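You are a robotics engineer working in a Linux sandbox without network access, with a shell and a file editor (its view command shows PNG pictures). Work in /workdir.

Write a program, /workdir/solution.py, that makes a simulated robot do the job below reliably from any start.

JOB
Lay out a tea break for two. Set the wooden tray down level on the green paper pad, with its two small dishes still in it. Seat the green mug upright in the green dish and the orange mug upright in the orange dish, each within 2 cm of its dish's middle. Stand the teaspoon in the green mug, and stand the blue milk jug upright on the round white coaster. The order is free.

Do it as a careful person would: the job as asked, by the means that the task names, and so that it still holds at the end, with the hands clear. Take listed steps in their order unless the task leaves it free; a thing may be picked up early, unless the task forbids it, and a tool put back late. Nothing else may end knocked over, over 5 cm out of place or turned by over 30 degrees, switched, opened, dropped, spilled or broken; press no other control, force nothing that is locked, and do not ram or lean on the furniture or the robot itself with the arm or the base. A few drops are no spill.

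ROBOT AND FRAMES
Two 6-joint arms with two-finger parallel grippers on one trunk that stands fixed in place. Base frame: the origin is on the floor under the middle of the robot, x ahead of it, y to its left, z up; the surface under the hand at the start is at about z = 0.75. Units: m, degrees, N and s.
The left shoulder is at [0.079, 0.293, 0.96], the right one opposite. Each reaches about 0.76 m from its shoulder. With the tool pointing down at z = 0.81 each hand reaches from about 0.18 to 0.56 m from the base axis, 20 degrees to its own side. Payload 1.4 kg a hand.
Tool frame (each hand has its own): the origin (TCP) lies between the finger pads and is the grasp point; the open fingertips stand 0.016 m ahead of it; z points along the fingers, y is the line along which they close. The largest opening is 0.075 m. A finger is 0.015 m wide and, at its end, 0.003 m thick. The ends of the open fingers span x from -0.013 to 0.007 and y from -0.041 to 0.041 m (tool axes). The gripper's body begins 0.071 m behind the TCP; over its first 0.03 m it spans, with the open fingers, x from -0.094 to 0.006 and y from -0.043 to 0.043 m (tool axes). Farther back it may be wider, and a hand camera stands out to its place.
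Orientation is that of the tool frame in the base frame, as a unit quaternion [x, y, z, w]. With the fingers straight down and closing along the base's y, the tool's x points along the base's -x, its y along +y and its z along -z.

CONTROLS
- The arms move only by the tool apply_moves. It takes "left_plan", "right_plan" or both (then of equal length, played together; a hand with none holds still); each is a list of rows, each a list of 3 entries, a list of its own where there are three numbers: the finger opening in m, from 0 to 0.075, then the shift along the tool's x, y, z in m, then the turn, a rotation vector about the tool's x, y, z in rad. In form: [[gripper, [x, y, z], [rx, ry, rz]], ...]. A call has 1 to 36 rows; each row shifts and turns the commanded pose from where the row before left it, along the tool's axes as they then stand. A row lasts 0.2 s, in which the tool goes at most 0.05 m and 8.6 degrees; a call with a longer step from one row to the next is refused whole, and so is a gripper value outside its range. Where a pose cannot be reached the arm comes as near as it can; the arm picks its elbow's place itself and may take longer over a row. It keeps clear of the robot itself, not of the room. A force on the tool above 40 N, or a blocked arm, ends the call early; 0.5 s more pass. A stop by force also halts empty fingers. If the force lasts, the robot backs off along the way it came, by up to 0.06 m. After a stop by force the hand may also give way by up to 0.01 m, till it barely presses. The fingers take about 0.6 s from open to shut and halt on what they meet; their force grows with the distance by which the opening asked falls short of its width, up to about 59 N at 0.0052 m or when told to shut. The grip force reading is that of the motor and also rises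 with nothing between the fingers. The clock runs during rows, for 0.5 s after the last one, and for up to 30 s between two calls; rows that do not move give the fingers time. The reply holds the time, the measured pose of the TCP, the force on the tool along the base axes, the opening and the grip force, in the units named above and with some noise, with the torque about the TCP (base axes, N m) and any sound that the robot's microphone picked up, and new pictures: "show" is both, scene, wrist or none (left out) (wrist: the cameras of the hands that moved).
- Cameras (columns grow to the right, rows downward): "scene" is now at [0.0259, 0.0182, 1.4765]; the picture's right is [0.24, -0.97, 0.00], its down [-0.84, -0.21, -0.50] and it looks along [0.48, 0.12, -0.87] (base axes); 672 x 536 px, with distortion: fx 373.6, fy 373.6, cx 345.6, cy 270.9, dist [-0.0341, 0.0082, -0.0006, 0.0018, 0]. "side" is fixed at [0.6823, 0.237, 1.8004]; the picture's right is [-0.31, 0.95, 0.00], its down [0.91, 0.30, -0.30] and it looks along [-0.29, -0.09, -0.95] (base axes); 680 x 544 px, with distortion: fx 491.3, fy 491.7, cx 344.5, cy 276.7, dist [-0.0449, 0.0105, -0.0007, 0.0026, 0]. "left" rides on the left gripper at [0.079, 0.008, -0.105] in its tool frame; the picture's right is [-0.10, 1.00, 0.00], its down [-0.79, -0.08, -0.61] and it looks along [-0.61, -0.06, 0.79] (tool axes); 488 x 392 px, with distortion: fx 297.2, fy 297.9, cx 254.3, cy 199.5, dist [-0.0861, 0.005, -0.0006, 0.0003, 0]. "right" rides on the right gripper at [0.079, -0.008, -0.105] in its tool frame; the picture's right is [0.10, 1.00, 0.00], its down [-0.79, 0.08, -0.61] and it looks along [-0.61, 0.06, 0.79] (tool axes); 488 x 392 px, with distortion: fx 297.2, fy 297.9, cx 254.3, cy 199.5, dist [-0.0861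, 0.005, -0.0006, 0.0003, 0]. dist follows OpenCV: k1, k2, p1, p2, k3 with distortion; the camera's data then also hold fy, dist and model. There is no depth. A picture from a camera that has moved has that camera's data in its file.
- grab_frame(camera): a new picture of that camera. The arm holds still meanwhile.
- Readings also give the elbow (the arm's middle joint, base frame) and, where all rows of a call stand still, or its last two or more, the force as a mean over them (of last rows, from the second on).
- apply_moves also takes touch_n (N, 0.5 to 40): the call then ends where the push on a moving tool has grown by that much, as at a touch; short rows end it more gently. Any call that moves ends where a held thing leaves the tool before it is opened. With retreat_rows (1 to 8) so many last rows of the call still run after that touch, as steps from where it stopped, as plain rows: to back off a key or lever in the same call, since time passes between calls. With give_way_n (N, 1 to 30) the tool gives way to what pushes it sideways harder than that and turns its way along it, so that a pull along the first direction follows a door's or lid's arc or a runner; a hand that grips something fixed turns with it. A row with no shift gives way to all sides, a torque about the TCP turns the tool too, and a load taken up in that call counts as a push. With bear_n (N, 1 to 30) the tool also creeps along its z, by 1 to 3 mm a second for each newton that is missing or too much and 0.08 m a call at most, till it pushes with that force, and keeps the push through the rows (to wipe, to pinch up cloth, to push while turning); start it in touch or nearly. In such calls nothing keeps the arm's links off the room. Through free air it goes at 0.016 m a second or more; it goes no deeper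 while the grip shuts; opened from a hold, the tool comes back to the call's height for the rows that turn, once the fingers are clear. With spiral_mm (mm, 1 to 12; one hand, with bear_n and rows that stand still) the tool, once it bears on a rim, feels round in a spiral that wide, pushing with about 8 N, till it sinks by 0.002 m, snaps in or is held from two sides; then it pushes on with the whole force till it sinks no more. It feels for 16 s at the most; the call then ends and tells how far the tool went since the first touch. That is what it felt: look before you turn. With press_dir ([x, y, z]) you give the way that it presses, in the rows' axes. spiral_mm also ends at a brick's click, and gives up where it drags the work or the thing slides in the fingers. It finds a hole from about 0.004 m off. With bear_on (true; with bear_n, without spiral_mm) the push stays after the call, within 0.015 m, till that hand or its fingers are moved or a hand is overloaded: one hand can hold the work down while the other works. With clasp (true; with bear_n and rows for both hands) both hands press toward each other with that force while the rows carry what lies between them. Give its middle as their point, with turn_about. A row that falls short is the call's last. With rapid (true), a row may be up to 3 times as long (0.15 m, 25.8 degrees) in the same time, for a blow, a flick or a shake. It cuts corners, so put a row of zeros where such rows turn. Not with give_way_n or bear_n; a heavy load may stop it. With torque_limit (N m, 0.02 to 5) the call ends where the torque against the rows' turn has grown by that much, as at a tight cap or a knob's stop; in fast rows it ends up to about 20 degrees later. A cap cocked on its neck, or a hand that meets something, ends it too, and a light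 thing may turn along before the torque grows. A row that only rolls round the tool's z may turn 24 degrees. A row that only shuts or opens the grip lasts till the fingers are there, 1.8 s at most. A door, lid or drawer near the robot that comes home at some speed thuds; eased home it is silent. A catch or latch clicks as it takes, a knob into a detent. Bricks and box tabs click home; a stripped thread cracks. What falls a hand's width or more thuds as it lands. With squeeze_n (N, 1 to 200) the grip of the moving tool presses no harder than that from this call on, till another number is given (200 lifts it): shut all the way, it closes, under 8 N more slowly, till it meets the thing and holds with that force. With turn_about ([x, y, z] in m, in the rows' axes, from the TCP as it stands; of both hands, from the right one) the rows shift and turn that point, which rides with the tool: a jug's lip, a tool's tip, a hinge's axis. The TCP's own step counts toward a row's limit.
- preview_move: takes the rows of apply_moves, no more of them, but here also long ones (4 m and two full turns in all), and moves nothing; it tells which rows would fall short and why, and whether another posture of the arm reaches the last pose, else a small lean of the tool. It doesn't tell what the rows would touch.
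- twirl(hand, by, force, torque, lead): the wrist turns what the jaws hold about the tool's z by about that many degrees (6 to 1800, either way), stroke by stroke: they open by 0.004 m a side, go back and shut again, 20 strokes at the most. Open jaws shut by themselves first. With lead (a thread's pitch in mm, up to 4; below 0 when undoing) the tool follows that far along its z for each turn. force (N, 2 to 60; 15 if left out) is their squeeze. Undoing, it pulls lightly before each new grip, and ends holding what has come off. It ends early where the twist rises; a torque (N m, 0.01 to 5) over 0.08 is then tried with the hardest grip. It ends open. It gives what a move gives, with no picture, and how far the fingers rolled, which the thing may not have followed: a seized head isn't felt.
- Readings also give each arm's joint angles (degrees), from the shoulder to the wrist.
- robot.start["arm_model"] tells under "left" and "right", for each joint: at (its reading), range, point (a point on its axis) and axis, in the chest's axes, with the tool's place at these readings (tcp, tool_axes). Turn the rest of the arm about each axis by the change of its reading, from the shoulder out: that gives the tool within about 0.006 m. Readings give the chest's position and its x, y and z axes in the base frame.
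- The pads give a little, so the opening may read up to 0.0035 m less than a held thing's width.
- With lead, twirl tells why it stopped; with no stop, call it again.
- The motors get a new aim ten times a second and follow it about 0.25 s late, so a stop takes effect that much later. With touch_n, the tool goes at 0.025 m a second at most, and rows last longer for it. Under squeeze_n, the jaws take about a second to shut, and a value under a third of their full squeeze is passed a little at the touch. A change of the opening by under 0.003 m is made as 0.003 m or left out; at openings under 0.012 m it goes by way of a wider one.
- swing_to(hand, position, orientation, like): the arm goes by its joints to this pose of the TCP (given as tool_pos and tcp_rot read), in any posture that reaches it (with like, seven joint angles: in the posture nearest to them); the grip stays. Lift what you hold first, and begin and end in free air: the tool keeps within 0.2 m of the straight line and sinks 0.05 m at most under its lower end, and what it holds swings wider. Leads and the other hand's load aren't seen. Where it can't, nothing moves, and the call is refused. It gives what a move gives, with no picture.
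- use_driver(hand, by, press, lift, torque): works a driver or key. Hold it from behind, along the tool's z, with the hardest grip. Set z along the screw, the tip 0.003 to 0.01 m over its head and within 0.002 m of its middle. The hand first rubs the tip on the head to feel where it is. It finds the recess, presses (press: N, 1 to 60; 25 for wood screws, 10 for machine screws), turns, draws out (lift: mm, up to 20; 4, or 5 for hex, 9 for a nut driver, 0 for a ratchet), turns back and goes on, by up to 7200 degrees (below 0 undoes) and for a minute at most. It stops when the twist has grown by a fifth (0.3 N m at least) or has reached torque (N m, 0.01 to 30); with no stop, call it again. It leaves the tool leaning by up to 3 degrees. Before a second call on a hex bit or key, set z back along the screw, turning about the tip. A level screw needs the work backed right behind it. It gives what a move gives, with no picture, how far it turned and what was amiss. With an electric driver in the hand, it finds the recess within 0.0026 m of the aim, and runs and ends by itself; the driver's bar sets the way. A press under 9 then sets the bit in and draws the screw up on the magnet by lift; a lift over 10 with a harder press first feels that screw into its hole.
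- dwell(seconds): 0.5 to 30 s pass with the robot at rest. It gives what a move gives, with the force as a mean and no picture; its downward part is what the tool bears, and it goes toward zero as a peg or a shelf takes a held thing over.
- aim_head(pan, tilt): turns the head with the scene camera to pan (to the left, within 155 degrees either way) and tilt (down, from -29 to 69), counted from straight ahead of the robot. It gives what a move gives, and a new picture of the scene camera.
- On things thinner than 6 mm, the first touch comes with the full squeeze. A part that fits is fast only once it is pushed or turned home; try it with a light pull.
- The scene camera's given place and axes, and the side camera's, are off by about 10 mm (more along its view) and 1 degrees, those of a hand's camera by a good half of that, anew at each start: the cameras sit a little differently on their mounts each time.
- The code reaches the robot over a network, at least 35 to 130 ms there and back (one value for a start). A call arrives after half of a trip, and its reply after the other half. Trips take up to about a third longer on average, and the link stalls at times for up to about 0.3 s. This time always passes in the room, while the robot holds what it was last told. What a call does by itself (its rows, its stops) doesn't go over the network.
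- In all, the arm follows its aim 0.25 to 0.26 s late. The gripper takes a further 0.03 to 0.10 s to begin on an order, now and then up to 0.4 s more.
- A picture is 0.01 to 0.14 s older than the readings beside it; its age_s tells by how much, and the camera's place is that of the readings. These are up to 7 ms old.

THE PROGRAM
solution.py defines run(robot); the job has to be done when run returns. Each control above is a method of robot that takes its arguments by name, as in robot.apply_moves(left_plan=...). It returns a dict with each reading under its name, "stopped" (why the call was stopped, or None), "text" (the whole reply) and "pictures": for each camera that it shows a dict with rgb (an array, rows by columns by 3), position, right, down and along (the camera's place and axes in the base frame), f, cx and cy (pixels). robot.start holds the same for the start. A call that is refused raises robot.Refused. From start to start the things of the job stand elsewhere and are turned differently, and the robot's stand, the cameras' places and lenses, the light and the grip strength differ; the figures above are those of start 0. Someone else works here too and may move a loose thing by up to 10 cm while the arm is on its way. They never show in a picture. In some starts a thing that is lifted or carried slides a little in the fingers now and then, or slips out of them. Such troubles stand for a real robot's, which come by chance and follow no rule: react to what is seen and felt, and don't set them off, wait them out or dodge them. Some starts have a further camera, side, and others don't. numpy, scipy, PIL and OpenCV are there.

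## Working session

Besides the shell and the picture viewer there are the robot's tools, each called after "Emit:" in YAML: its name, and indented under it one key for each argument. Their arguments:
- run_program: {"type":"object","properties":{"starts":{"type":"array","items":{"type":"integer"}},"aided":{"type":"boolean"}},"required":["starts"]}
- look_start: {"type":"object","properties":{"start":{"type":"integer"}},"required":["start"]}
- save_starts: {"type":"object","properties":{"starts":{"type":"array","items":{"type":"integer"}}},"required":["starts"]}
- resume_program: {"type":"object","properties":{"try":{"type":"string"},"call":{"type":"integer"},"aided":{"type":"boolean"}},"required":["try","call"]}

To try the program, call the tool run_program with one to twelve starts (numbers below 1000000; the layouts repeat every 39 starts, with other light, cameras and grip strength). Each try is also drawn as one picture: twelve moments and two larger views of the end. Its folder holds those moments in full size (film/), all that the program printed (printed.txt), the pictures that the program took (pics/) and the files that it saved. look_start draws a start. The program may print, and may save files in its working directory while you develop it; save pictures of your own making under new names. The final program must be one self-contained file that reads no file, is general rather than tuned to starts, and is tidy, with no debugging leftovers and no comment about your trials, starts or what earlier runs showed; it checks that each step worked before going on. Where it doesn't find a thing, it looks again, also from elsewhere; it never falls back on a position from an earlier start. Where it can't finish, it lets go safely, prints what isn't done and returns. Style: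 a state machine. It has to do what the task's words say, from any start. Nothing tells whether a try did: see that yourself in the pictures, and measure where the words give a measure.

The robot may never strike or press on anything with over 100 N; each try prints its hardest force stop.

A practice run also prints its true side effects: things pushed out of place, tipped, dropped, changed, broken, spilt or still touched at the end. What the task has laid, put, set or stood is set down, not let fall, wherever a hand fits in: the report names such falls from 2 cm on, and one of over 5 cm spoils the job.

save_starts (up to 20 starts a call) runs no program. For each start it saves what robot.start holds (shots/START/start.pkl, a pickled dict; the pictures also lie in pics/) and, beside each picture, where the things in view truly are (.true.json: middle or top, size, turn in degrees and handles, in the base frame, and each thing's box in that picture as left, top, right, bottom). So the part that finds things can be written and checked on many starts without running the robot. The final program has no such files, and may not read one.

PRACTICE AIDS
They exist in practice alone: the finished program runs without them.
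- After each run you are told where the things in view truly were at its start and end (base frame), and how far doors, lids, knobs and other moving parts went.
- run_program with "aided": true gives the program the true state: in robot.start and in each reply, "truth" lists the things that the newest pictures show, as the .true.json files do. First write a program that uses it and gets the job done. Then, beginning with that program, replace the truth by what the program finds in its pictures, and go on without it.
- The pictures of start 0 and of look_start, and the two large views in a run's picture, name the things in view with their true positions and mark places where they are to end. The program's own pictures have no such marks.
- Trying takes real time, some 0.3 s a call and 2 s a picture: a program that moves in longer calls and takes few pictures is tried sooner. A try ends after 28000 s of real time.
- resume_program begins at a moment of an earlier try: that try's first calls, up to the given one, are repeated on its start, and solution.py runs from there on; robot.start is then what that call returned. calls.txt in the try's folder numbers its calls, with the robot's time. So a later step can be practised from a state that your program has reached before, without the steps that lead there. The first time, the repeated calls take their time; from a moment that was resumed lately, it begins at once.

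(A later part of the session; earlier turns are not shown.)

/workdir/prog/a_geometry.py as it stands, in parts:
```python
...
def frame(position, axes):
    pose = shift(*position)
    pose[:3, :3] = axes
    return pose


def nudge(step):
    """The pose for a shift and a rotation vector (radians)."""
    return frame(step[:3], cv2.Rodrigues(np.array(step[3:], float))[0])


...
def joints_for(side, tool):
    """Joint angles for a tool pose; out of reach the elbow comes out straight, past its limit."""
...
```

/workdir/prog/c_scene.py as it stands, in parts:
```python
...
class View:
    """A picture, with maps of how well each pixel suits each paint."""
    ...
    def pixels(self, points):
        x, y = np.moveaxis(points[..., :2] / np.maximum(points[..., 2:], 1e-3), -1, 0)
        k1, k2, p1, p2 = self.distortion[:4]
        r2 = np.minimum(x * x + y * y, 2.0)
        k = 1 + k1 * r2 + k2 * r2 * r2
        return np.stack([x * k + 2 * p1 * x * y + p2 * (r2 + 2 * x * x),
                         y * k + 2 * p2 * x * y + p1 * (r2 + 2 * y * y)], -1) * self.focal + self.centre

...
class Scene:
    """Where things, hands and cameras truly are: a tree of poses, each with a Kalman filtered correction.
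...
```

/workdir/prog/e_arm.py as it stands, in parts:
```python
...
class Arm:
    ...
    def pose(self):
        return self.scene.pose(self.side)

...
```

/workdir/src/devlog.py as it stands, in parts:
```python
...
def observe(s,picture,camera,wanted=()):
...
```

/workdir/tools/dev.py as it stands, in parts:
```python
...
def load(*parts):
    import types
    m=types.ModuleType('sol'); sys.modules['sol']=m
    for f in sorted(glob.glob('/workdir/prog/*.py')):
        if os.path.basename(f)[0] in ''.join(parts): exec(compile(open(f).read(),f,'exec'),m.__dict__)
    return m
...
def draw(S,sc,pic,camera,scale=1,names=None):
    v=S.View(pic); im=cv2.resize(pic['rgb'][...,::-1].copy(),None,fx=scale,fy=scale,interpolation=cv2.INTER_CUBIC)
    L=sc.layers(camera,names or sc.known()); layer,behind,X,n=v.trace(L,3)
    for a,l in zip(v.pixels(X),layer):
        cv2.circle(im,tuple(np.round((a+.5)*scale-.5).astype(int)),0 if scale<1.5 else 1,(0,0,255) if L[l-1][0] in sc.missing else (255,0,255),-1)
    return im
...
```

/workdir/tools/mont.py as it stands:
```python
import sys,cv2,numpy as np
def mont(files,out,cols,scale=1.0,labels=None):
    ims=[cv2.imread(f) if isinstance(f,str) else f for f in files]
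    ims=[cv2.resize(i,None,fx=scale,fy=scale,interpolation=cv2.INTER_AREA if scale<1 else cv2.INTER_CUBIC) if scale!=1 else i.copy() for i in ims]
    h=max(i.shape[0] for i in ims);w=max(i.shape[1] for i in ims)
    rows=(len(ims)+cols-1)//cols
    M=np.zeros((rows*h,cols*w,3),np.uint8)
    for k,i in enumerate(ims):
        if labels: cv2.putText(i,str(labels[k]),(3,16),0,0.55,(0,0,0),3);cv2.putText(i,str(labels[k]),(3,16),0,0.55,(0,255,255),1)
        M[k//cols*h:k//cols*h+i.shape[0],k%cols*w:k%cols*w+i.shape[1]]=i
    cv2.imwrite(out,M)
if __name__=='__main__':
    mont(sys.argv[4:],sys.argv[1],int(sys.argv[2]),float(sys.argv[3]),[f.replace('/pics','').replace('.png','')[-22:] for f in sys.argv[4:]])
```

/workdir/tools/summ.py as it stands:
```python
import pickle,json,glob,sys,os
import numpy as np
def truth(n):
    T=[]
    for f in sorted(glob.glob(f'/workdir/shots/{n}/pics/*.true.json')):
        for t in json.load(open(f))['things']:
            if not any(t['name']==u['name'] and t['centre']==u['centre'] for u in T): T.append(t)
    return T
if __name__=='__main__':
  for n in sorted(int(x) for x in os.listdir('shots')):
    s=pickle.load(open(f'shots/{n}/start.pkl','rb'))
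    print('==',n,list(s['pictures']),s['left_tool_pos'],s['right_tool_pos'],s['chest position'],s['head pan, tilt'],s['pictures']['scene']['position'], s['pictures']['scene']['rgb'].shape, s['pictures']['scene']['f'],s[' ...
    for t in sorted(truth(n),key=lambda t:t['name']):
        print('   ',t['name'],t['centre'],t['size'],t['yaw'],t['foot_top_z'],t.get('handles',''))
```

View /workdir/runs/008_start0/film.png

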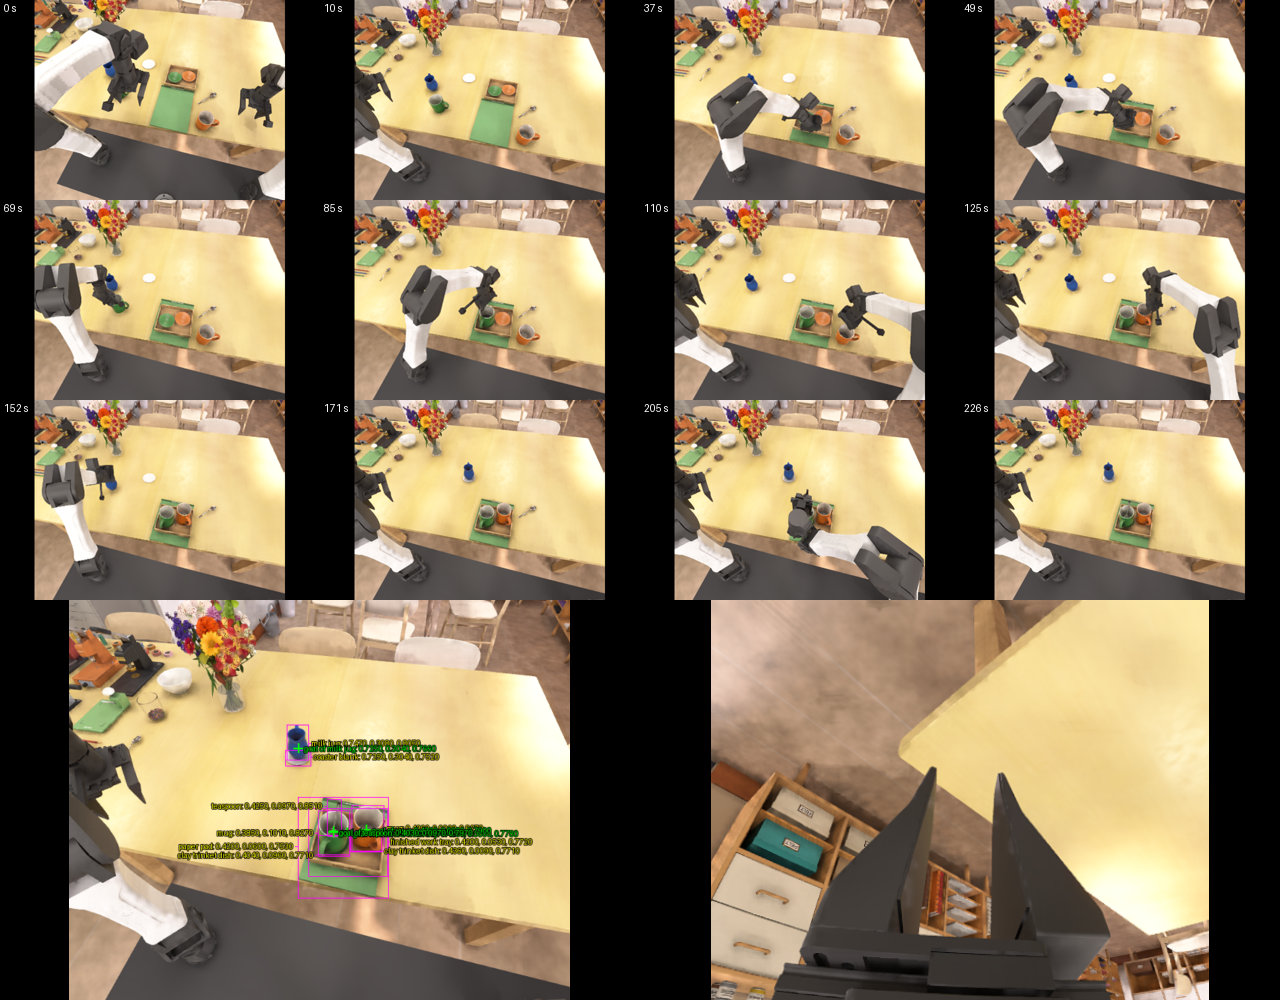

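```bash
cd /workdir && cat > tools/notes.sh <<'E'
#!/bin/bash
# notes.sh RUN from to
sed -n "$2,$3p" /workdir/runs/$1/notes.txt | cut -c1-${4:-140}
E
chmod +x tools/notes.sh; tools/notes.sh 008_start10 5 62; echo; tools/notes.sh 008_start21 5 24
cat > tools/show.py <<'E'
from dev import *
S=load('abc')
def scene_of(d):
    sc=S.Scene.__new__(S.Scene); import copy; sc.__dict__=copy.deepcopy(d); return sc
def pic_of(L):
    p=dict(L['picture']); p['rgb']=cv2.imdecode(p['rgb'],1); return p
def looks(run): return pickle.load(open(f'/workdir/runs/{run}/looks.pkl','rb'))
if __name__=='__main__':
    ims=[];lab=[]; redo='-r' in sys.argv; raw='-n' in sys.argv
    for a in sys.argv[1:]:
        if a[0]=='-': continue
        if '_' in a: LK=looks(a); continue
        L=LK[int(a)]; p=pic_of(L); sc=scene_of(L['before' if redo else 'after'])
        if redo: print(a,sorted(sc.observe(p,L['camera'],L['wanted'])))
        im=p['rgb'][...,::-1].copy() if raw else draw(S,sc,p,L['camera'],1)
        if L['camera']=='scene' and '-f' not in sys.argv:
            c=S.View(p).pixels((np.linalg.inv(sc.pose('scene camera'))@sc.pose('tray'))[:3,3]); im=draw(S,sc,p,'scene',2.5) if not raw else cv2.resize(im,None,fx=2.5,fy=2.5)
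            im=cv2.getRectSubPix(im,(488,392),tuple(c*2.5))
        ims.append(cv2.resize(im,(488,392))); lab.append(a)
    mont(ims,'out/m1.png',min(4,len(ims)),1,lab)
E
```

```text
approach c4 t9 tray r [ 248 -522 1016] gap75.1 cost2.8 tilt45
  L2 c6 ri ppad?(-5 -7 0 y0 t0/0) ttra(-3 -9 0 y-2 t0/0) sspo?(-4 -17 0 y-1 t0/0) 
  L3 c8 ri ppad?(-5 -6 0 y0 t0/0) ttra(-4 -8 0 y-1 t0/0) sspo?(-4 -16 0 y-1 t0/0) 
  L4 c10 ri ppad?(-6 -6 0 y0 t0/0) ttra(-4 -8 0 y-2 t0/0) sspo?(-5 -16 0 y-1 t0/0) 
grasp c10 t20 tray r [ 676 -153  803] gap30.0 off[ -2   1 -38   0   1   0]
  L5 c12 ri ppad?(-5 -6 0 y0 t0/0) ttra?(27 23 0 y50 t0/0) sspo?(-5 -16 0 y-1 t0/0) MISSING ['tray']
back_off c12 t22 tray r [ 707 -149  785] gap30.0 off[ 69  48 -83  36  -3  36]
survey c15 t28 
  L6 c17 sc ppad(-5 -6 0 y0 t0/0) ttra(-5 -9 0 y-1 t0/0) sspo(-6 -16 0 y-1 t0/0) 
approach c17 t33 tray r [ 256 -518 1022] gap30.0 cost2.7 tilt45
  L7 c19 ri ppad?(-6 -6 0 y0 t0/0) ttra(-5 -10 0 y-2 t0/0) sspo?(-7 -15 0 y-1 t0/0) 
  L8 c21 ri ppad?(-6 -6 0 y0 t0/0) ttra(-5 -10 0 y-2 t0/0) sspo?(-7 -15 0 y-1 t0/0) 
  L9 c23 ri ppad?(-6 -6 0 y0 t0/0) ttra(-6 -9 0 y-2 t0/0) sspo?(-7 -15 0 y-1 t0/0) 
grasp c23 t42 tray r [ 679 -154  806] gap30.0 off[ -7   0 -37   0   0   0]
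  L10 c25 ri ppad?(-6 -6 0 y0 t0/0) ttra(-6 -7 0 y-2 t0/0) 
lift c27 t48 tray r [ 702 -153  776] gap5.6 off[0 0 0 0 0 0]
  L11 c29 ri ppad?(-6 -6 0 y0 t0/0) ttra?(-1 -8 5 y1 t1/0) 
carry c29 t51 tray r [ 702 -153  800] gap5.6
  L12 c31 sc ppad(-8 -5 0 y0 t0/0) ttra(-7 -6 7 y0 t1/2) 
  L13 c32 ri ppad?(-9 -2 0 y-1 t0/0) ttra?(-8 -3 5 y-2 t1/2) 
set_down c33 t60 tray r [ 421 -154  817] gap5.6
  L14 c35 ri ppad?(-9 -3 0 y-1 t0/0) ttra?(-7 -5 3 y-2 t1/2) 
  L15 c37 ri ppad?(-10 0 0 y-1 t0/0) ttra?(-9 -2 1 y-1 t0/0) 
let_go c38 t65 tray r [ 420 -151  783] gap5.6 off[4 0 0]
  L16 c42 ri ppad?(-10 -1 0 y-1 t0/0) ttra?(-5 -3 2 y5 t5/0) 
survey c42 t70 
  L17 c44 sc ppad(-10 -1 0 y0 t0/0) ttra(-6 -3 1 y-1 t6/0) 
approach c44 t75 tray r [ 253 -521 1019] gap25.5 cost0.1 tilt6
  L18 c46 ri ppad?(-9 -1 0 y0 t0/0) ttra(-21 -19 0 y-90 t0/0) 
back_off c46 t82 tray r [295 -93 880] gap29.6 off[ 88 -63 -95   3  -2 -87]
survey c49 t87 
  L19 c51 sc ppad(-9 -1 0 y0 t0/0) ttra(-9 -1 0 y-2 t0/0) 
approach c51 t94 green mug l [ 250  522 1022] gap75.1 cost0.3 tilt10
  L20 c53 le gmug(4 -5 0 y-1 t0/0) gdis?(-2 -3 -2 y0 t6/0) 
  L21 c55 le gmug(5 -5 0 y-1 t0/0) gdis?(-2 -3 -2 y0 t6/0) 
  L22 c57 le gmug(5 -6 0 y-1 t0/0) gdis?(-2 -3 -2 y0 t6/0) 
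grasp c57 t102 green mug l [461 362 876] gap40.0 off[  0   1 -39   0   0   0]
  L23 c59 le gmug(5 -4 0 y-2 t0/0) gdis?(-2 -3 -2 y0 t6/0) 
  L24 c61 le gmug(6 -4 0 y-2 t0/0) gdis?(-2 -3 -2 y0 t6/0) 
  L25 c63 le gmug(5 -4 0 y-2 t0/0) gdis?(-2 -3 -2 y0 t6/0) 
lift c65 t112 green mug l [468 370 838] gap6.7 off[0 0 0 0 0 0]
  L26 c68 le gmug(5 -5 1 y-2 t0/1) gdis?(-2 -3 -2 y0 t6/0) 
carry c68 t114 green mug l [467 370 877] gap6.3
  L27 c70 sc gmug(4 -2 4 y-1 t5/2) gdis(-1 -4 -2 y0 t6/0) 
  L28 c71 le gmug(1 -4 5 y-1 t2/2) gdis(2 -5 -2 y0 t6/0) sspo(-11 -17 0 y-2 t0/0) 
set_down c72 t121 green mug l [380   7 904] gap6.3
  L29 c74 le gmug(-2 -4 3 y-1 t2/1) gdis(2 -5 -1 y0 t6/0) sspo?(-11 -17 0 y-2 t0/0) 
  L30 c76 le gmug(-1 -3 2 y-1 t1/0) gdis?(3 -5 -1 y0 t6/0) sspo?(-11 -17 0 y-2 t0/0) 
  L31 c78 le gmug(-1 -3 3 y-1 t1/0) gdis?(3 -5 -1 y0 t5/0) sspo?(-11 -17 0 y-3 t0/0) 
let_go c81 t130 green mug l [388  10 868] gap6.7 off[3 0 4]
  L32 c85 le gmug(0 -6 1 y-2 t1/0) gdis(1 -5 -1 y0 t5/0) sspo?(-10 -17 0 y-3 t0/0) 
survey c85 t136 
  L33 c87 sc gmug(1 -6 1 y-31 t1/0) gdis(1 -5 -1 y0 t5/0) sspo(-10 -17 0 y-2 t0/0) 
approach c87 t141 orange mug r [ 233 -528 1023] gap29.6 cost0.3 tilt10
  L34 c89 ri gmug?(1 -6 1 y-31 t1/0) omug(-11 -10 0 y-1 t0/0) odis?(-6 -5 5 y0 t6/0) sspo(-11 -17 0 y-1 t0/0) 
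  L35 c91 ri gmug?(1 -6 1 y-31 t1/0) omug(-11 -8 0 y-1 t0/0) odis?(-6 -6 5 y0 t6/0) sspo(-11 -17 0 y-1 t0/0) 
back_off c91 t147 orange mug r [ 389 -332  882] gap39.6 off[-63  12 -34  -2   0  -8]
survey c94 t153 

search c4 t9 
  L2 c5 si 
approach c5 t9 tray r [ 250 -519 1020] gap75.1 cost1.9 tilt25
  L3 c7 ri ppad(-1 1 0 y0 t0/0) ttra(0 2 0 y0 t0/0) 
  L4 c9 ri ppad?(0 4 0 y3 t0/0) ttra(81 146 0 y88 t0/0) 
back_off c9 t21 tray r [548 -70 790] gap30.3 off[ 152 -264  -77  -40    3  -82]
survey c12 t54 
  L5 c14 sc ppad(-1 5 0 y1 t0/0) ttra(3 3 0 y1 t0/0) MISSING ['coaster']
approach c14 t60 tray r [ 261 -509 1015] gap30.3 cost2.0 tilt39
  L6 c16 ri ppad?(-3 1 0 y1 t0/0) ttra(11 -1 0 y1 t0/0) MISSING ['coaster']
  L7 c18 ri ppad?(-2 1 0 y1 t0/0) ttra(13 -1 0 y2 t0/0) MISSING ['coaster']
  L8 c20 ri ppad?(-2 1 0 y1 t0/0) ttra(13 0 0 y2 t0/0) MISSING ['coaster']
grasp c20 t69 tray r [ 642 -141  806] gap30.3 off[ -1  -2 -39   0   0   0]
  L9 c22 ri odis?(22 10 23 y0 t0/40) ppad?(-2 1 0 y1 t0/0) ttra?(14 0 0 y2 t0/0) MISSING ['coaster', 'tray']
back_off c22 t71 tray r [ 671 -138  779] gap30.3 off[-5  0  0  0 -1  0]
survey c25 t77 
  L10 c27 sc ppad(-2 1 0 y1 t0/0) ttra?(3 10 0 y1 t0/0) MISSING ['coaster', 'tray']
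search c27 t82 
  L11 c28 si ppad(-1 1 0 y1 t0/0) ttra(-2 11 0 y1 t0/0) 
approach c28 t82 tray r [ 245 -519 1018] gap30.3 cost2.0 tilt39
```

```bash
cd /workdir && python3 tools/show.py 008_start10 4 5 10 13 16 17 18 35 008_start21 3 4 5 6 8 9 10 11
```

```text
(no output)
```

View /workdir/out/m1.png

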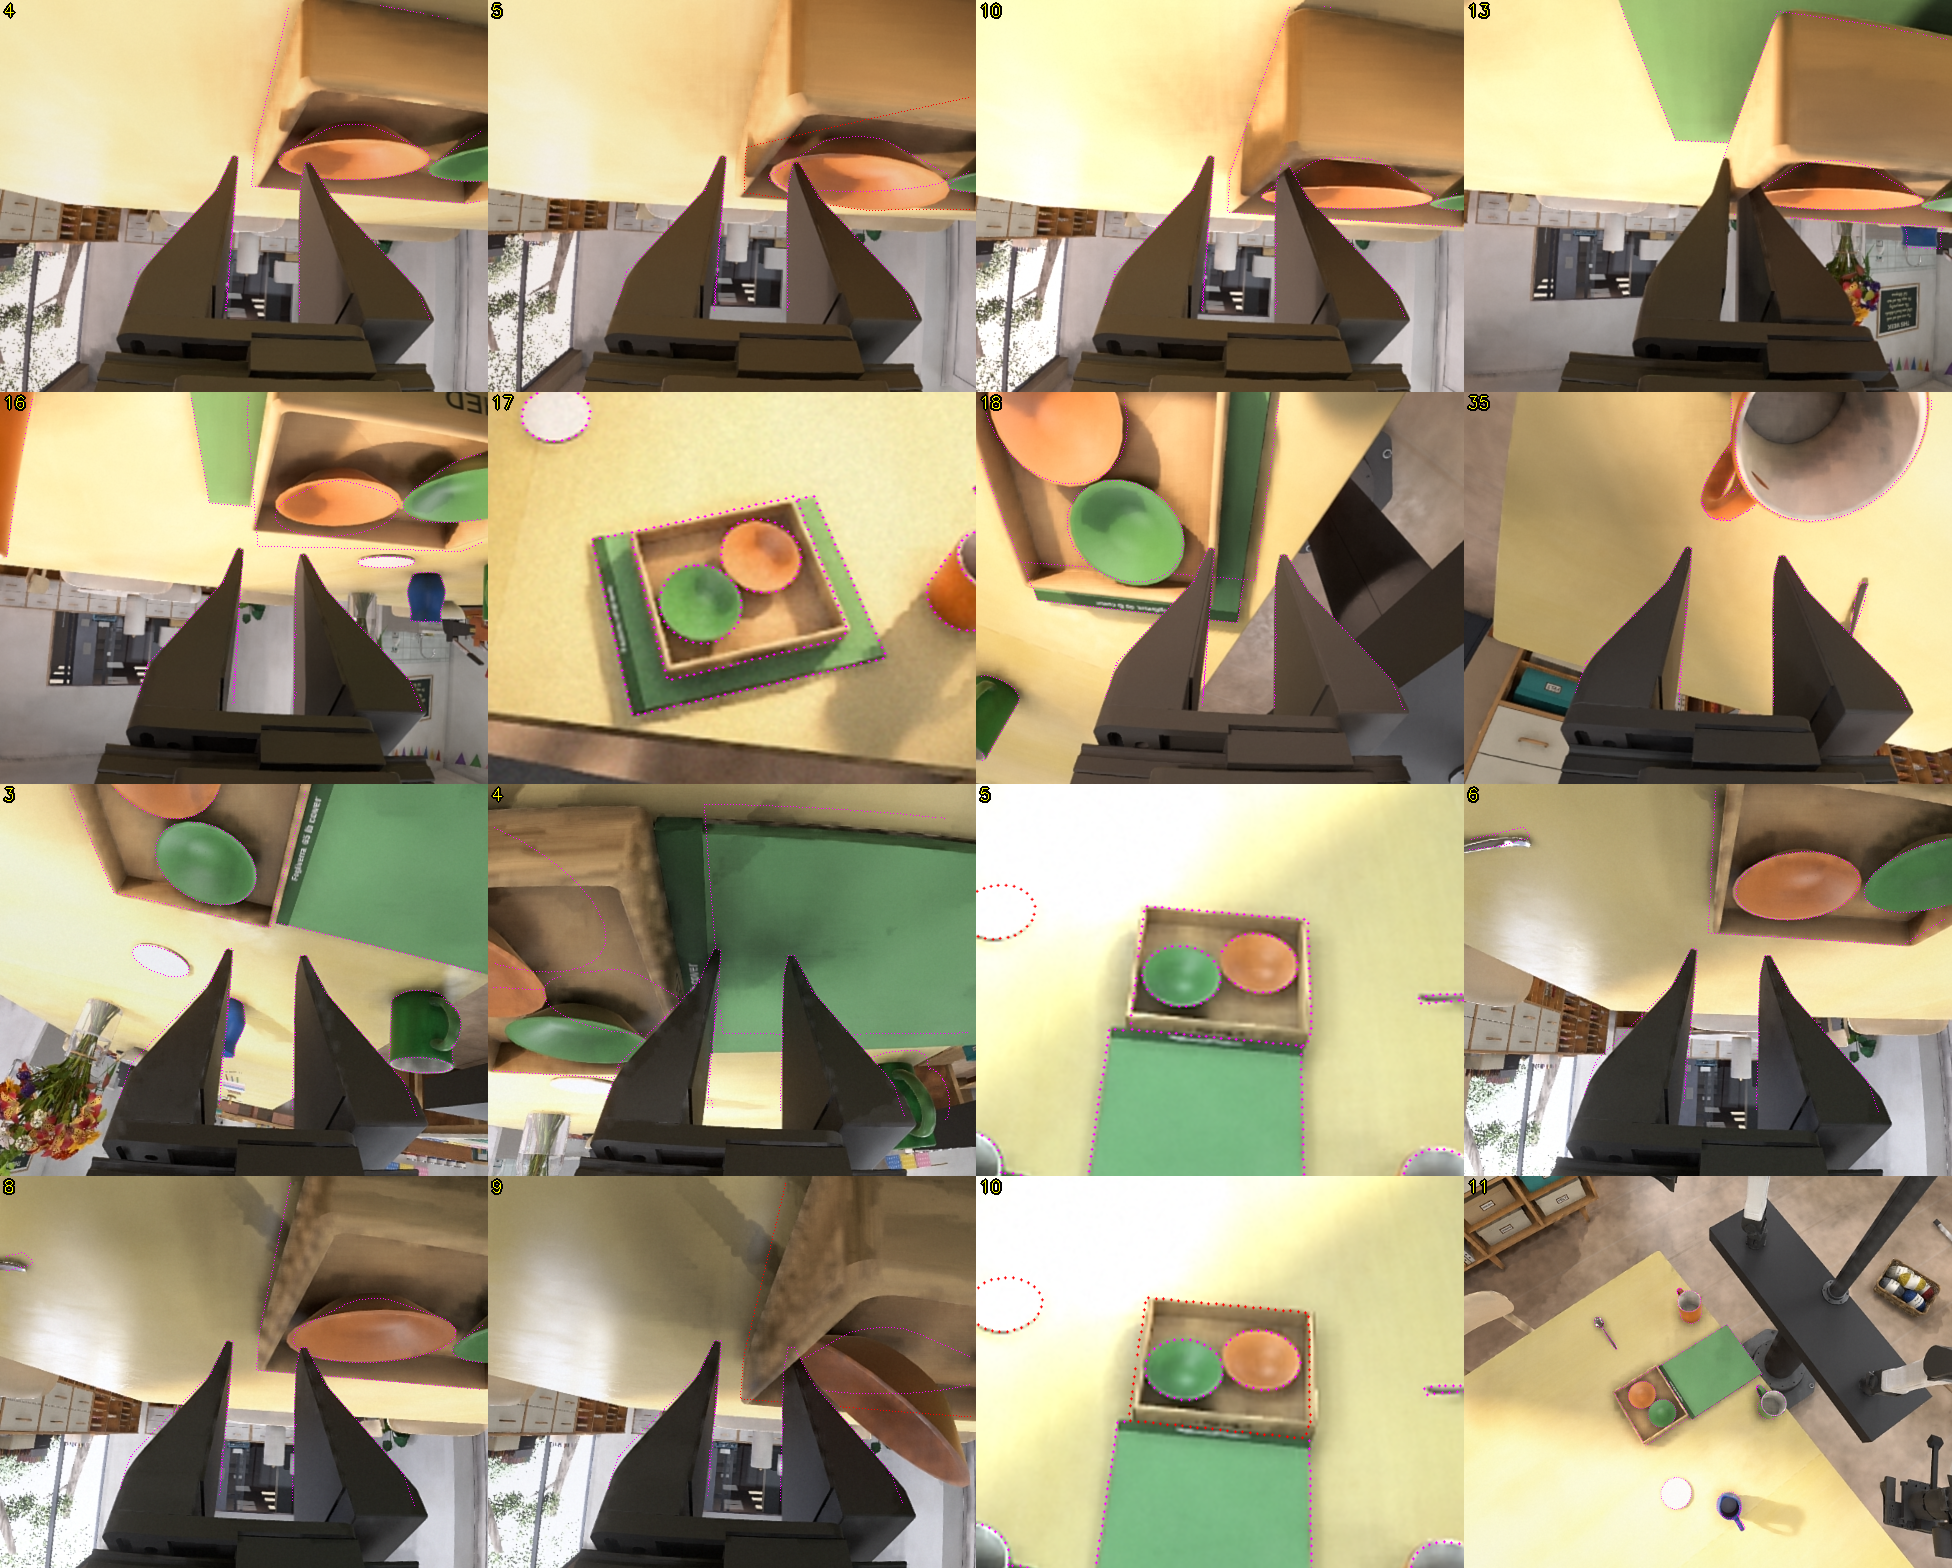

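```bash
cd /workdir && cat > tools/calls.py <<'E'
from dev import *
S=load('a')
LOG=pickle.load(open(f'runs/{sys.argv[1]}/log.pkl','rb')); key=sys.argv[4] if sys.argv[4:] else 'zzz'
np.set_printoptions(precision=1)
for i in range(int(sys.argv[2]),int(sys.argv[3])+1):
    e=LOG[i]; r=e['reply']; a=e.get('args',{}); side='left' if 'left_plan' in a else 'right'
    c=['%s y%d t%d z%d'%((np.array(t['centre'][:2])*1000).astype(int),t['yaw'],t['tilt'],t['foot_top_z'][0]*1000) for t in r.get('truth',[]) if any(k in t['name'] for k in key.split(','))]
    if e['call']=='apply_moves': print(i,side[0],len(a[side+'_plan']),r['t'],(np.array(r[side+'_tool_pos'])*1000).astype(int),'g%.1f'%(r[side+'_finger_gap']*1000),np.round(np.delete(r[side+'_joint angles'],2)).astype(int),'F',np.round(r[side+'_wrist_force']).astype(int),*c)
    else: print(i,e['call'],*a.values(),*c)
E
python3 tools/calls.py 008_start21 6 9 tray; python3 tools/calls.py 008_start10 76 87 dish,mug | cut -c1-250; grep -v '^  L' runs/008_start10/notes.txt | sed -n 20,50p | cut -c1-110
```

```text
6 r 22 17.5 [556 -82 886] g30.3 [ 21  69  18  82  68 -67] F [-5 -2  2] [650 -41] y-90 t0 z750
7 grab_frame right [650 -41] y-90 t0 z750
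8 r 13 21.0 [533 -83 774] g30.3 [ 22  81  19  79  68 -64] F [-2 -2  2] [650 -41] y-90 t0 z750
9 grab_frame right [650 -41] y-90 t0 z750
76 grab_frame left [353 -25] y-173 t0 z780 [373 -21] y-67 t0 z762 [ 438 -331] y-90 t0 z750 [441 -82] y-66 t0 z762
77 l 1 126.1 [389  20 868] g6.3 [41 42 72 59 95  8] F [ 1 -2 -4] [354 -22] y-173 t0 z780 [373 -21] y-67 t0 z762 [ 438 -331] y-90 t0 z750 [441 -82] y-66 t0 z762
78 grab_frame left [354 -22] y-173 t0 z780 [373 -21] y-67 t0 z762 [ 438 -331] y-90 t0 z750 [441 -82] y-66 t0 z762
79 l 5 128.1 [393  19 867] g6.3 [41 42 72 58 96  8] F [ 6 -5  3] [358 -23] y-173 t1 z779 [373 -21] y-67 t1 z761 [ 438 -331] y-90 t0 z750 [441 -82] y-66 t0 z762
80 l 2 129.1 [391  19 866] g6.3 [42 41 74 56 96  8] F [ 4 -4  4] [357 -22] y-173 t2 z778 [373 -21] y-67 t2 z761 [ 438 -331] y-90 t0 z750 [441 -82] y-66 t0 z762
81 l 5 130.8 [391  20 866] g6.7 [42 40 75 55 96  8] F [ 3 -4  8] [357 -22] y-173 t2 z778 [373 -21] y-68 t2 z761 [ 438 -331] y-90 t0 z750 [441 -82] y-66 t0 z762
82 l 2 131.8 [391  20 866] g6.3 [42 40 75 55 96  8] F [-2  1  0] [357 -22] y-173 t2 z778 [373 -21] y-68 t2 z761 [ 438 -331] y-90 t0 z750 [441 -82] y-66 t0 z762
83 l 3 133.2 [391  20 866] g26.3 [42 40 75 55 96  8] F [-2  2 -1] [359 -23] y-173 t0 z780 [373 -22] y-67 t0 z762 [ 438 -331] y-90 t0 z750 [441 -82] y-66 t0 z762
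84 l 11 136.1 [379  29 947] g26.3 [42 36 64 72 96  8] F [ 1  0 -2] [359 -23] y-173 t0 z780 [373 -22] y-67 t0 z762 [ 438 -331] y-90 t0 z750 [441 -82] y-66 t0 z762
85 grab_frame left [359 -23] y-173 t0 z780 [373 -22] y-67 t0 z762 [ 438 -331] y-90 t0 z750 [441 -82] y-66 t0 z762
86 l 16 140.3 [ 241  525 1018] g26.3 [-48   6  89  77  93  -6] F [-3 -4 -4] [359 -23] y-173 t0 z780 [373 -22] y-67 t0 z762 [ 438 -331] y-90 t0 z750 [441 -82] y-66 t0 z762
87 aim_head 9.5 55 [359 -23] y-173 t0 z780 [373 -22] y-67 t0 z762 [ 438 -331] y-90 t0 z750 [441 -82] y-66 t0 z762
carry c68 t114 green mug l [467 370 877] gap6.3
set_down c72 t121 green mug l [380   7 904] gap6.3
let_go c81 t130 green mug l [388  10 868] gap6.7 off[3 0 4]
survey c85 t136 
approach c87 t141 orange mug r [ 233 -528 1023] gap29.6 cost0.3 tilt10
back_off c91 t147 orange mug r [ 389 -332  882] gap39.6 off[-63  12 -34  -2   0  -8]
survey c94 t153 
approach c96 t156 orange mug r [ 250 -508 1021] gap39.6 cost0.3 tilt9
grasp c102 t164 orange mug r [ 356 -278  877] gap39.6 off[ -3   0 -40   0   0   0]
lift c108 t172 orange mug r [ 357 -282  836] gap6.7 off[0 0 0 0 0 0]
carry c110 t174 orange mug r [ 353 -282  872] gap6.7
set_down c114 t181 orange mug r [ 443 -124  912] gap6.7
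let_go c122 t189 orange mug r [ 439 -125  869] gap6.7 off[ 6  2 -1]
survey c126 t194 
approach c128 t199 jug l [ 250  523 1021] gap26.3 cost0.2 tilt49
grasp c134 t207 jug l [640 344 860] gap75.1 off[ -6   1 -39   0   0   0]
lift c138 t214 jug l [664 360 833] gap61.1 off[0 0 0 0 0 0]
carry c141 t217 jug l [663 358 856] gap61.1
set_down c145 t222 jug l [624 187 860] gap61.1
let_go c152 t228 jug l [635 191 837] gap61.1 off[ 7 -1  0]
survey c156 t233 
approach c158 t238 spoon r [ 251 -512 1021] gap26.6 cost0.8 tilt29
grasp c164 t245 spoon r [ 583 -360  806] gap33.7 off[ -4   1 -43   0   0   0]
lift c173 t256 spoon r [ 596 -379  766] gap7.8 off[0 0 0 0 0 0]
carry c176 t259 spoon r [ 596 -379  807] gap7.8
set_down c181 t274 spoon r [ 372   -3 1033] gap7.4
let_go c188 t283 spoon r [366 -32 913] gap7.8 off[ 0  1 -2]
survey c192 t288 
search c194 t297 
approach c195 t297 green mug l [ 249  516 1020] gap75.1 cost3.9 tilt19
back_off c197 t304 green mug l [350  88 942] gap40.0 off[-116  -73  -57  -43    1 -114]
```

```bash
cd /workdir && python3 tools/calls.py 008_start10 177 192 mug,spoon | cut -c1-250; grep -n -A14 'carry c176' runs/008_start10/notes.txt | cut -c1-130 | grep L; python3 tools/show.py 008_start10 60 61 62 63 64 65 66 67
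```

```text
177 r 36 267.8 [ 442 -130  991] g7.4 [ 42  38  64  77 132 -31] F [5 5 0] [359 -23] y-173 t0 z780 [464 -90] y-24 t0 z780 [ 474 -128] y40 t67 z878
178 r 15 271.4 [ 350  -38 1019] g7.4 [ 66  30  83  80 145 -71] F [ 0  2 -1] [359 -23] y-173 t0 z780 [464 -90] y-24 t0 z780 [368 -56] y-112 t91 z889
179 grab_frame scene [359 -23] y-173 t0 z780 [464 -90] y-24 t0 z780 [368 -56] y-112 t91 z889
180 grab_frame right [359 -23] y-173 t0 z780 [464 -90] y-24 t0 z780 [368 -56] y-111 t91 z889
181 r 8 274.5 [ 363    8 1040] g7.4 [ 68  30  84  64 156 -81] F [-1  2 -1] [359 -23] y-173 t0 z780 [464 -90] y-24 t0 z780 [395  -4] y-18 t100 z910
182 r 11 277.4 [363   9 961] g7.8 [ 69  36  95  45 158 -81] F [0 0 2] [421  11] y139 t19 z754 [465 -91] y-23 t0 z780 [413  -6] y-14 t124 z844
183 grab_frame right [421  11] y139 t19 z754 [465 -91] y-23 t0 z780 [413  -6] y-14 t124 z844
184 r 6 279.8 [355 -14 933] g7.8 [ 68  34  99  47 150 -75] F [ 0  6 -1] [406  -2] y135 t11 z765 [463 -95] y-12 t0 z780 [400 -31] y-15 t119 z812
185 grab_frame right [406  -2] y135 t11 z765 [463 -95] y-12 t0 z780 [400 -31] y-15 t119 z812
186 r 1 281.3 [355 -18 933] g7.8 [ 68  32 102  44 149 -78] F [0 6 0] [405  -3] y134 t10 z766 [463 -96] y-11 t1 z779 [399 -34] y-13 t118 z810
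187 grab_frame right [405  -3] y134 t10 z766 [463 -96] y-11 t1 z779 [399 -34] y-13 t118 z810
188 r 6 283.6 [359 -20 921] g7.8 [ 67  33 103  41 148 -80] F [0 0 2] [404  -5] y131 t10 z767 [463 -97] y-9 t1 z779 [401 -35] y-13 t116 z797
189 r 2 284.8 [359 -18 922] g7.8 [ 67  33 103  41 148 -80] F [1 2 1] [404  -4] y131 t10 z766 [463 -97] y-9 t1 z779 [401 -35] y-13 t115 z797
190 r 3 286.2 [359 -19 923] g27.8 [ 67  33 102  42 148 -80] F [ 0 -3  0] [408   6] y129 t20 z758 [462 -97] y-9 t0 z780 [439  14] y-93 t99 z766
191 r 10 288.9 [307   5 981] g27.8 [ 75  33  88  70 148 -63] F [ 0 -2  0] [409   5] y129 t20 z757 [462 -97] y-9 t0 z780 [439  13] y-93 t98 z765
192 grab_frame right [409   5] y129 t20 z757 [462 -97] y-9 t0 z780 [439  13] y-93 t98 z765
114-  L69 c179 sc gmug?(0 -8 1 y-33 t2/0) omug?(-7 -8 3 y-157 t0/0) sspo?(10 36 21 y-55 t85/91) 
115-  L70 c180 ri gmug(-3 -8 1 y-33 t2/0) omug(-6 -8 3 y-157 t0/0) sspo?(9 35 20 y-53 t86/91) 
117-  L71 c183 ri gmug?(-63 -25 27 y-97 t2/19) omug?(-8 -7 3 y-158 t0/0) sspo?(-56 11 7 y-7 t98/124) 
118-  L72 c185 ri gmug?(-47 -12 16 y37 t2/11) omug?(-4 1 3 y-169 t0/0) sspo?(-65 17 10 y31 t91/119) 
119-  L73 c187 ri gmug?(-46 -10 15 y38 t2/10) omug?(-4 2 4 y-170 t0/1) sspo?(-66 16 11 y43 t90/118) 
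121-  L74 c192 ri gmug?(-48 -18 24 y43 t2/20) omug(-6 -4 3 y-172 t0/0) sspo?(-55 6 44 y178 t90/98) 
123-  L75 c194 sc gmug?(-10 -11 5 y82 t0/20) omug(-6 -6 3 y-169 t0/0) sspo?(-55 6 44 y178 t90/98) MISSING ['green mug']
125-  L76 c195 si gmug(-27 88 -7 y137 t0/20) omug?(-6 -6 3 y-169 t0/0) sspo?(-55 6 44 y178 t90/98) 
127-  L77 c197 le gmug(1 -22 5 y14 t0/20) omug?(-6 -6 3 y-169 t0/0) gdis(8 -7 10 y0 t5/20) sspo?(-54 6 45 y-99 t89/98) 
```

View /workdir/out/m1.png

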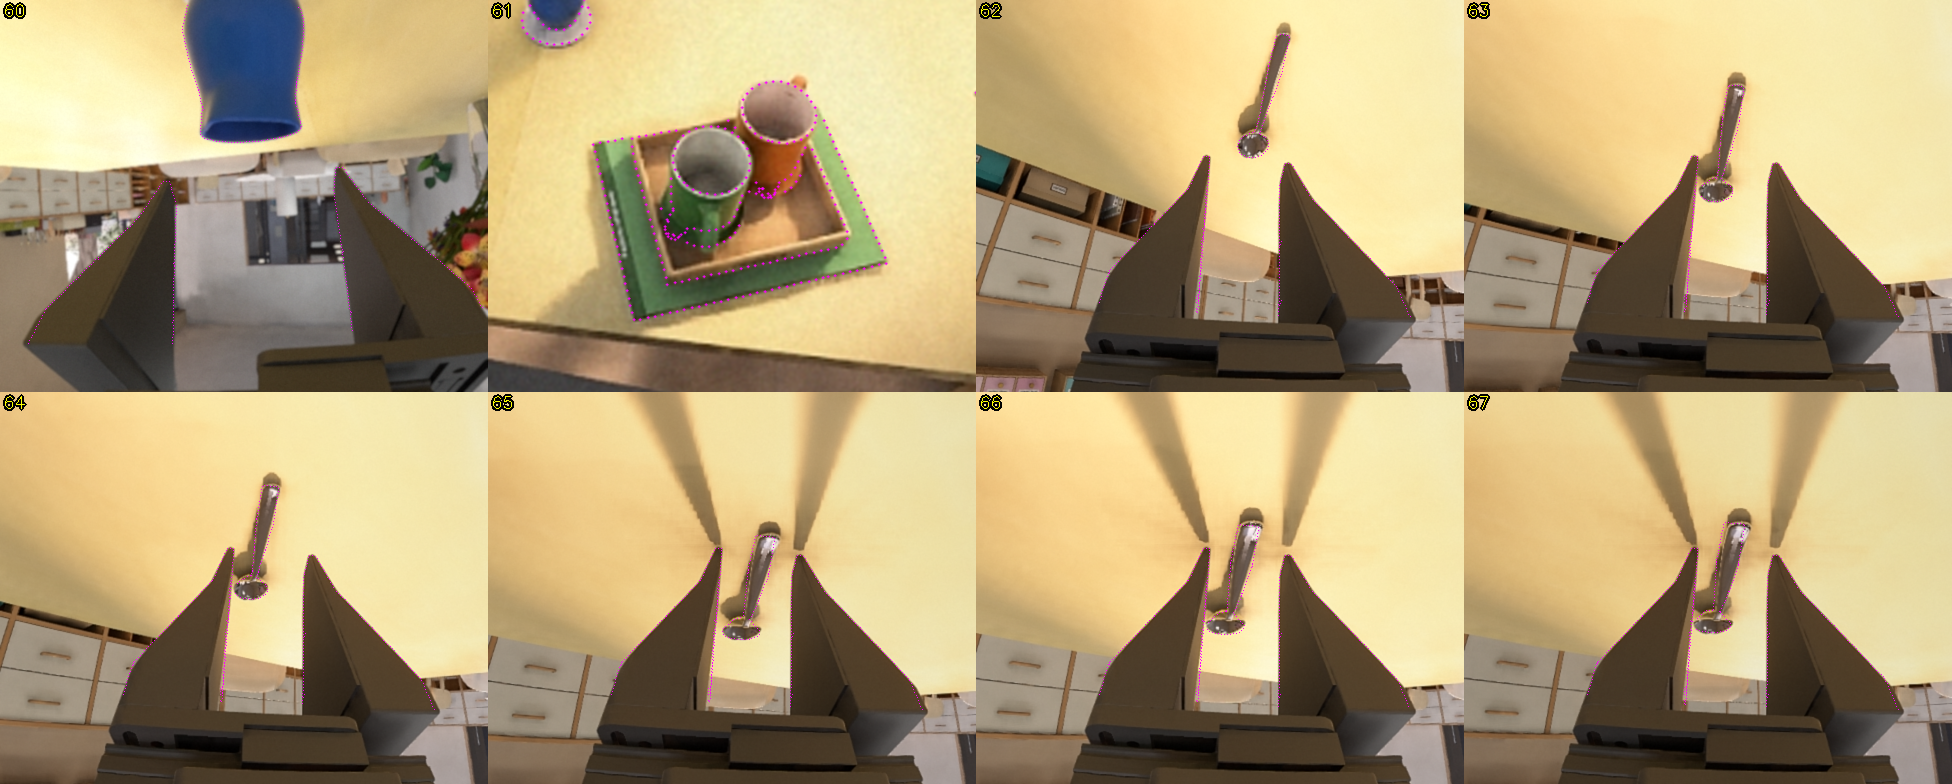

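```bash
cd /workdir && cat > tools/aims.py <<'E'
from dev import *
S=load('a')
from scipy.spatial.transform import Rotation as R
def aims(run):
    LOG=pickle.load(open(f'runs/{run}/log.pkl','rb')); rd=lambda r,s:S.frame(r[s+'_tool_pos'],R.from_quat(r[s+'_tcp_rot']).as_matrix())
    aim={s:rd(LOG[0]['reply'],s) for s in S.SIDES}
    for i,e in enumerate(LOG):
        if e['call']!='apply_moves': continue
        s='left' if 'left_plan' in e['args'] else 'right'; a0=aim[s]
        for g,p,r in e['args'][s+'_plan']: aim[s]=aim[s]@S.nudge(np.r_[p,r])
        if e['reply']['stopped']: aim[s]=rd(e['reply'],s)
        yield i,s,a0,aim[s],rd(e['reply'],s),e
if __name__=='__main__':
    np.set_printoptions(precision=1)
    for i,s,a0,a,r,e in aims(sys.argv[1]):
        if int(sys.argv[2])<=i<=int(sys.argv[3]):
            q=S.joints_for(s,a); print(i,len(e['args'][s+'_plan']),'aim',q,'moved',q-S.joints_for(s,a0),'read-aim',S.joints_for(s,r)-q,(r-a)[:3,3]*1000,[v for k,v in e['reply'].items() if 'reach' in k or 'short' in k])
E
python3 tools/aims.py 008_start10 174 188;  python3 tools/aims.py 008_start0 133 146; python3 - <<'E'
import pickle
L=pickle.load(open('/workdir/runs/008_start10/log.pkl','rb')); print([l for l in L[178]['reply']['text'].split('\n') if not l.startswith(('left','right_t','chest','head'))][:12])
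E
```

```text
174 8 aim [-3.1 54.2 66.  32.5 22.8 44.5] moved [ 0.2 -6.1 -3.4  7.9  0.9 -0.6] read-aim [ 0.   1.4  0.   0.2 -0.   0.2] [ -4.3   0.7 -13.1] []
175 2 aim [-3.1 52.8 66.3 32.4 22.8 44.3] moved [-0.  -1.4  0.3 -0.1 -0.  -0.2] read-aim [ 0.   1.5 -0.4  0.6 -0.1  0.3] [ -3.8   0.9 -12.5] []
177 36 aim [ 41.7  36.9  64.9  76.6  42.7 -31.6] moved [ 44.9 -15.9  -1.4  44.2  19.9 -75.9] read-aim [-0.   1.1 -0.6  0.5 -0.7  0.7] [-0.7  1.6 -6.4] []
178 15 aim [ 66.5  29.4  83.4  80.2  56.4 -71.5] moved [ 24.8  -7.5  18.5   3.5  13.7 -39.9] read-aim [-0.3  0.8 -0.5  0.2 -1.1  0.4] [ 0.5 -0.3 -6.1] []
181 8 aim [ 68.6  29.3  84.8  62.3  67.2 -82.4] moved [  2.1  -0.1   1.3 -17.8  10.8 -10.9] read-aim [-0.1  0.9 -0.7  1.3 -1.   1. ] [ 0.4 -0.3 -5.7] []
182 11 aim [ 68.6  37.1  95.3  45.5  67.3 -80.6] moved [ -0.    7.8  10.5 -16.8   0.1   1.8] read-aim [ 0.1 -1.2 -0.  -0.8  0.6 -0.7] [0.5 2.2 9.5] []
184 6 aim [ 67.5  34.3  99.1  49.4  59.2 -74.3] moved [-1.1 -2.8  3.8  3.8 -8.1  6.3] read-aim [ 0.2  0.2 -0.3 -2.1  1.  -0.9] [2.2 6.6 2. ] []
186 1 aim [ 67.   32.1 102.1  46.1  57.9 -78.4] moved [-0.5 -2.2  3.  -3.3 -1.3 -4.2] read-aim [ 0.4  0.1 -0.2 -2.3  1.2 -0.1] [1.2 7.1 3.3] []
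188 6 aim [ 66.4  33.9 103.5  42.7  57.4 -79.7] moved [-0.6  1.8  1.4 -3.4 -0.5 -1.3] read-aim [ 0.3 -0.7 -0.6 -1.4  0.9  0. ] [1.8 6.9 9.1] []
133 8 aim [  25.2   58.5   55.8   71.1   -9.6 -111.4] moved [-0.1 -5.2 -4.3  8.7  0.9  0.4] read-aim [-0.1  0.7  1.1 -0.5 -0.  -0. ] [-4.4 -2.9 -9.9] []
134 1 aim [  25.3   57.8   55.1   71.3   -9.6 -111.4] moved [ 0.1 -0.7 -0.8  0.2  0.   0. ] read-aim [-0.1  0.6  0.9 -0.4 -0.1  0. ] [-3.7 -2.5 -8.5] []
136 36 aim [ 58.9  34.8  94.2 -28.9  52.1 -19.6] moved [  33.6  -23.    39.1 -100.2   61.6   91.8] read-aim [-0.2  1.1 -1.   1.5 -0.4  0.1] [ 2.2  1.9 -7.6] []
137 7 aim [ 65.5  31.2 108.3 -53.3  64.8  -3.2] moved [  6.7  -3.6  14.1 -24.4  12.7  16.4] read-aim [-0.1  1.  -0.3  0.2 -0.3 -0.4] [ 1.4  1.4 -6.6] []
140 2 aim [ 66.1  29.6 106.4 -41.5  67.8   2.3] moved [ 0.5 -1.5 -1.9 11.7  3.   5.5] read-aim [-0.1  0.7  0.4  0.4 -0.3  0.1] [ 0.  -0.9 -9.7] []
141 11 aim [ 66.1  44.3 109.3 -59.   67.8   2.4] moved [ -0.   14.6   2.9 -17.5   0.    0. ] read-aim [ 0.1 -0.6 -0.4  1.5  0.3  0.3] [-0.4  0.7  3.3] []
143 2 aim [ 64.8  47.1 109.5 -67.6  64.3  -2.4] moved [-1.3  2.9  0.2 -8.6 -3.5 -4.8] read-aim [ 0.3 -0.6 -0.2  1.   0.7  0.3] [-1.5  0.7  4. ] []
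145 7 aim [ 64.8  50.5 109.1 -69.8  64.4  -2. ] moved [ 0.   3.4 -0.4 -2.2  0.1  0.4] read-aim [ 0.2 -1.3  0.2 -0.6  0.5 -0.4] [-1.1  1.1 11.8] []
146 2 aim [ 65.   49.2 109.3 -70.4  64.9  -2.4] moved [ 0.2 -1.3  0.2 -0.6  0.5 -0.4] read-aim [ 0.  -0.1 -0.1  0.2  0.1  0.1] [-0.2  0.2  0.8] []
['t: 271.4', 'right_wrist_force: [0.5, 2.1, -1.2]', 'right_moment: [0.11, 0.03, -0.04]', 'right_finger_gap: 0.0074', 'right_gripper_force: 38.5', 'right_joint angles: [66.2, 30.3, 0.0, 82.9, 80.5, 145.3, -71.1]', 'right_elbow: [0.122, -0.1602, 1.1881]', "right joints allow a turn about the tool's z of: [200.0, -40.0]"]
```

```bash
cd /workdir && cat > tools/t.py <<'E'
from show import *
np.set_printoptions(precision=1)
for run,ids in (('008_start10',(2,20,34,55,68,69,70)),('008_start0',(2,30,45,53,55))):
  LK=looks(run)
  for i in ids:
    sc=scene_of(LK[i]['after']); f=np.r_[[1e3]*3,[57.3]*3]
    print(i,*[x for s in S.SIDES for x in (s[0],np.degrees(sc.mean[sc.slot[s+' joints']]),sc.mean[sc.slot[s]]*f)], S.joints_for('right',sc.pose('right')))
E
python3 tools/t.py;  python3 tools/show.py 008_start10 68 69 70 71 008_start0 53 55 57 58
```

```text
2 l [0. 0. 0. 0. 0. 0.] [0. 0. 0. 0. 0. 0.] r [-0.5  0.4  0.4  2.1  0.3 -3.5] [-0.1 -0.4  0.3 -0.1  0.5 -0.1] [15.3 53.2 64.2 21.7 11.5  8.9]
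20 l [ 0.6 -0.5 -0.3 -1.3  1.6 -2.2] [-0.2  0.9 -0.1  1.1  0.1 -0.3] r [-1.1  0.3  0.4  2.7 -1.3 -4.6] [-0.   0.   0.  -0.1 -0.   0.1] [-50.2   6.   87.8  78.5   2.3  -5.2]
34 l [ 0.1 -0.5  0.1 -0.9  2.4 -2.7] [ 0.5 -0.3  0.1  0.2 -0.2  0.1] r [-1.4  0.4  0.2  2.7 -1.3 -4.7] [-0.8  1.3 -1.7 -0.9 -0.1  0.2] [-7.8 13.7 96.4 65.7  9.7 53.6]
55 l [-0.  -0.6  0.2 -1.1  2.4 -2.9] [-0.2  0.2 -0.4  0.1 -0.1 -0.1] r [-1.6  0.4 -0.   3.  -1.5 -4.7] [-0.4 -0.1 -0.4 -0.   0.1  0. ] [-48.1   3.3  90.9  75.1  -1.4  -2.9]
68 l [-0.1 -0.7  0.2 -1.2  2.4 -2.8] [-0.2 -0.  -0.4 -0.  -0.  -0. ] r [-1.7  0.4  0.   3.1 -1.5 -4.6] [-0.6  0.3 -0.8  0.1 -0.  -0.1] [-4.7 54.9 65.4 36.5 21.5 40. ]
69 l [-0.1 -0.7  0.2 -1.2  2.4 -2.8] [-0.2 -0.  -0.4 -0.  -0.  -0. ] r [-1.7  0.4  0.   3.1 -1.5 -4.6] [-0.1  0.  -0.1  0.  -0.  -0. ] [ 64.6  30.7  82.9  83.5  54.  -75.6]
70 l [-0.1 -0.7  0.2 -1.2  2.4 -2.8] [-0.2 -0.  -0.4 -0.  -0.  -0. ] r [-1.8  0.4  0.1  3.1 -1.6 -4.6] [-0.6  0.2  0.7 -0.2 -0.1 -0.1] [ 64.4  30.9  82.9  83.7  53.7 -75.6]
2 l [-0.2 -0.3  0.1  1.7 -0.1 -3.7] [-0.1 -0.9 -0.2 -0.5  0.  -0.1] r [0. 0. 0. 0. 0. 0.] [0. 0. 0. 0. 0. 0.] [-48.7   4.7  89.8  75.3  -0.3  -3.6]
30 l [ 0.  -0.3  0.1  0.5 -0.2 -4.4] [ 0.  -0.5 -0.3  0.1 -0.1 -0. ] r [ 0.2 -0.5  0.3 -0.2  0.4  1.7] [ 0.7  0.9  0.2  0.9 -0.7 -0.1] [ 27.5  22.7  99.4  49.   -5.5 -33.2]
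45 l [ 0.3 -0.2  0.1  0.4 -0.2 -4.3] [ 1.4 -0.  -0.2  0.1  0.4 -0.1] r [ 0.3 -0.4  0.2 -0.3  0.2  1.7] [ 0.5 -0.2  0.1 -0.1 -0.2  0.1] [-48.5   5.5  88.7  75.9   0.3  -3.7]
53 l [ 0.3 -0.1  0.   0.4 -0.2 -4.4] [ 0.2 -0.2 -0.1  0.1  0.  -0. ] r [ 0.2 -0.5  0.3 -0.7  0.4  1.5] [ 0.7  1.2 -0.6  0.7  0.9 -0.3] [  25.4   56.2   59.3   67.9   -8.7 -110. ]
55 l [ 0.3 -0.1  0.   0.4 -0.2 -4.4] [ 0.2 -0.2 -0.1  0.1  0.  -0. ] r [ 0.2 -0.5  0.3 -0.7  0.4  1.5] [ 0.1  0.1 -0.1  0.1  0.1 -0. ] [ 65.7  31.6 108.1 -53.4  65.   -2. ]
```

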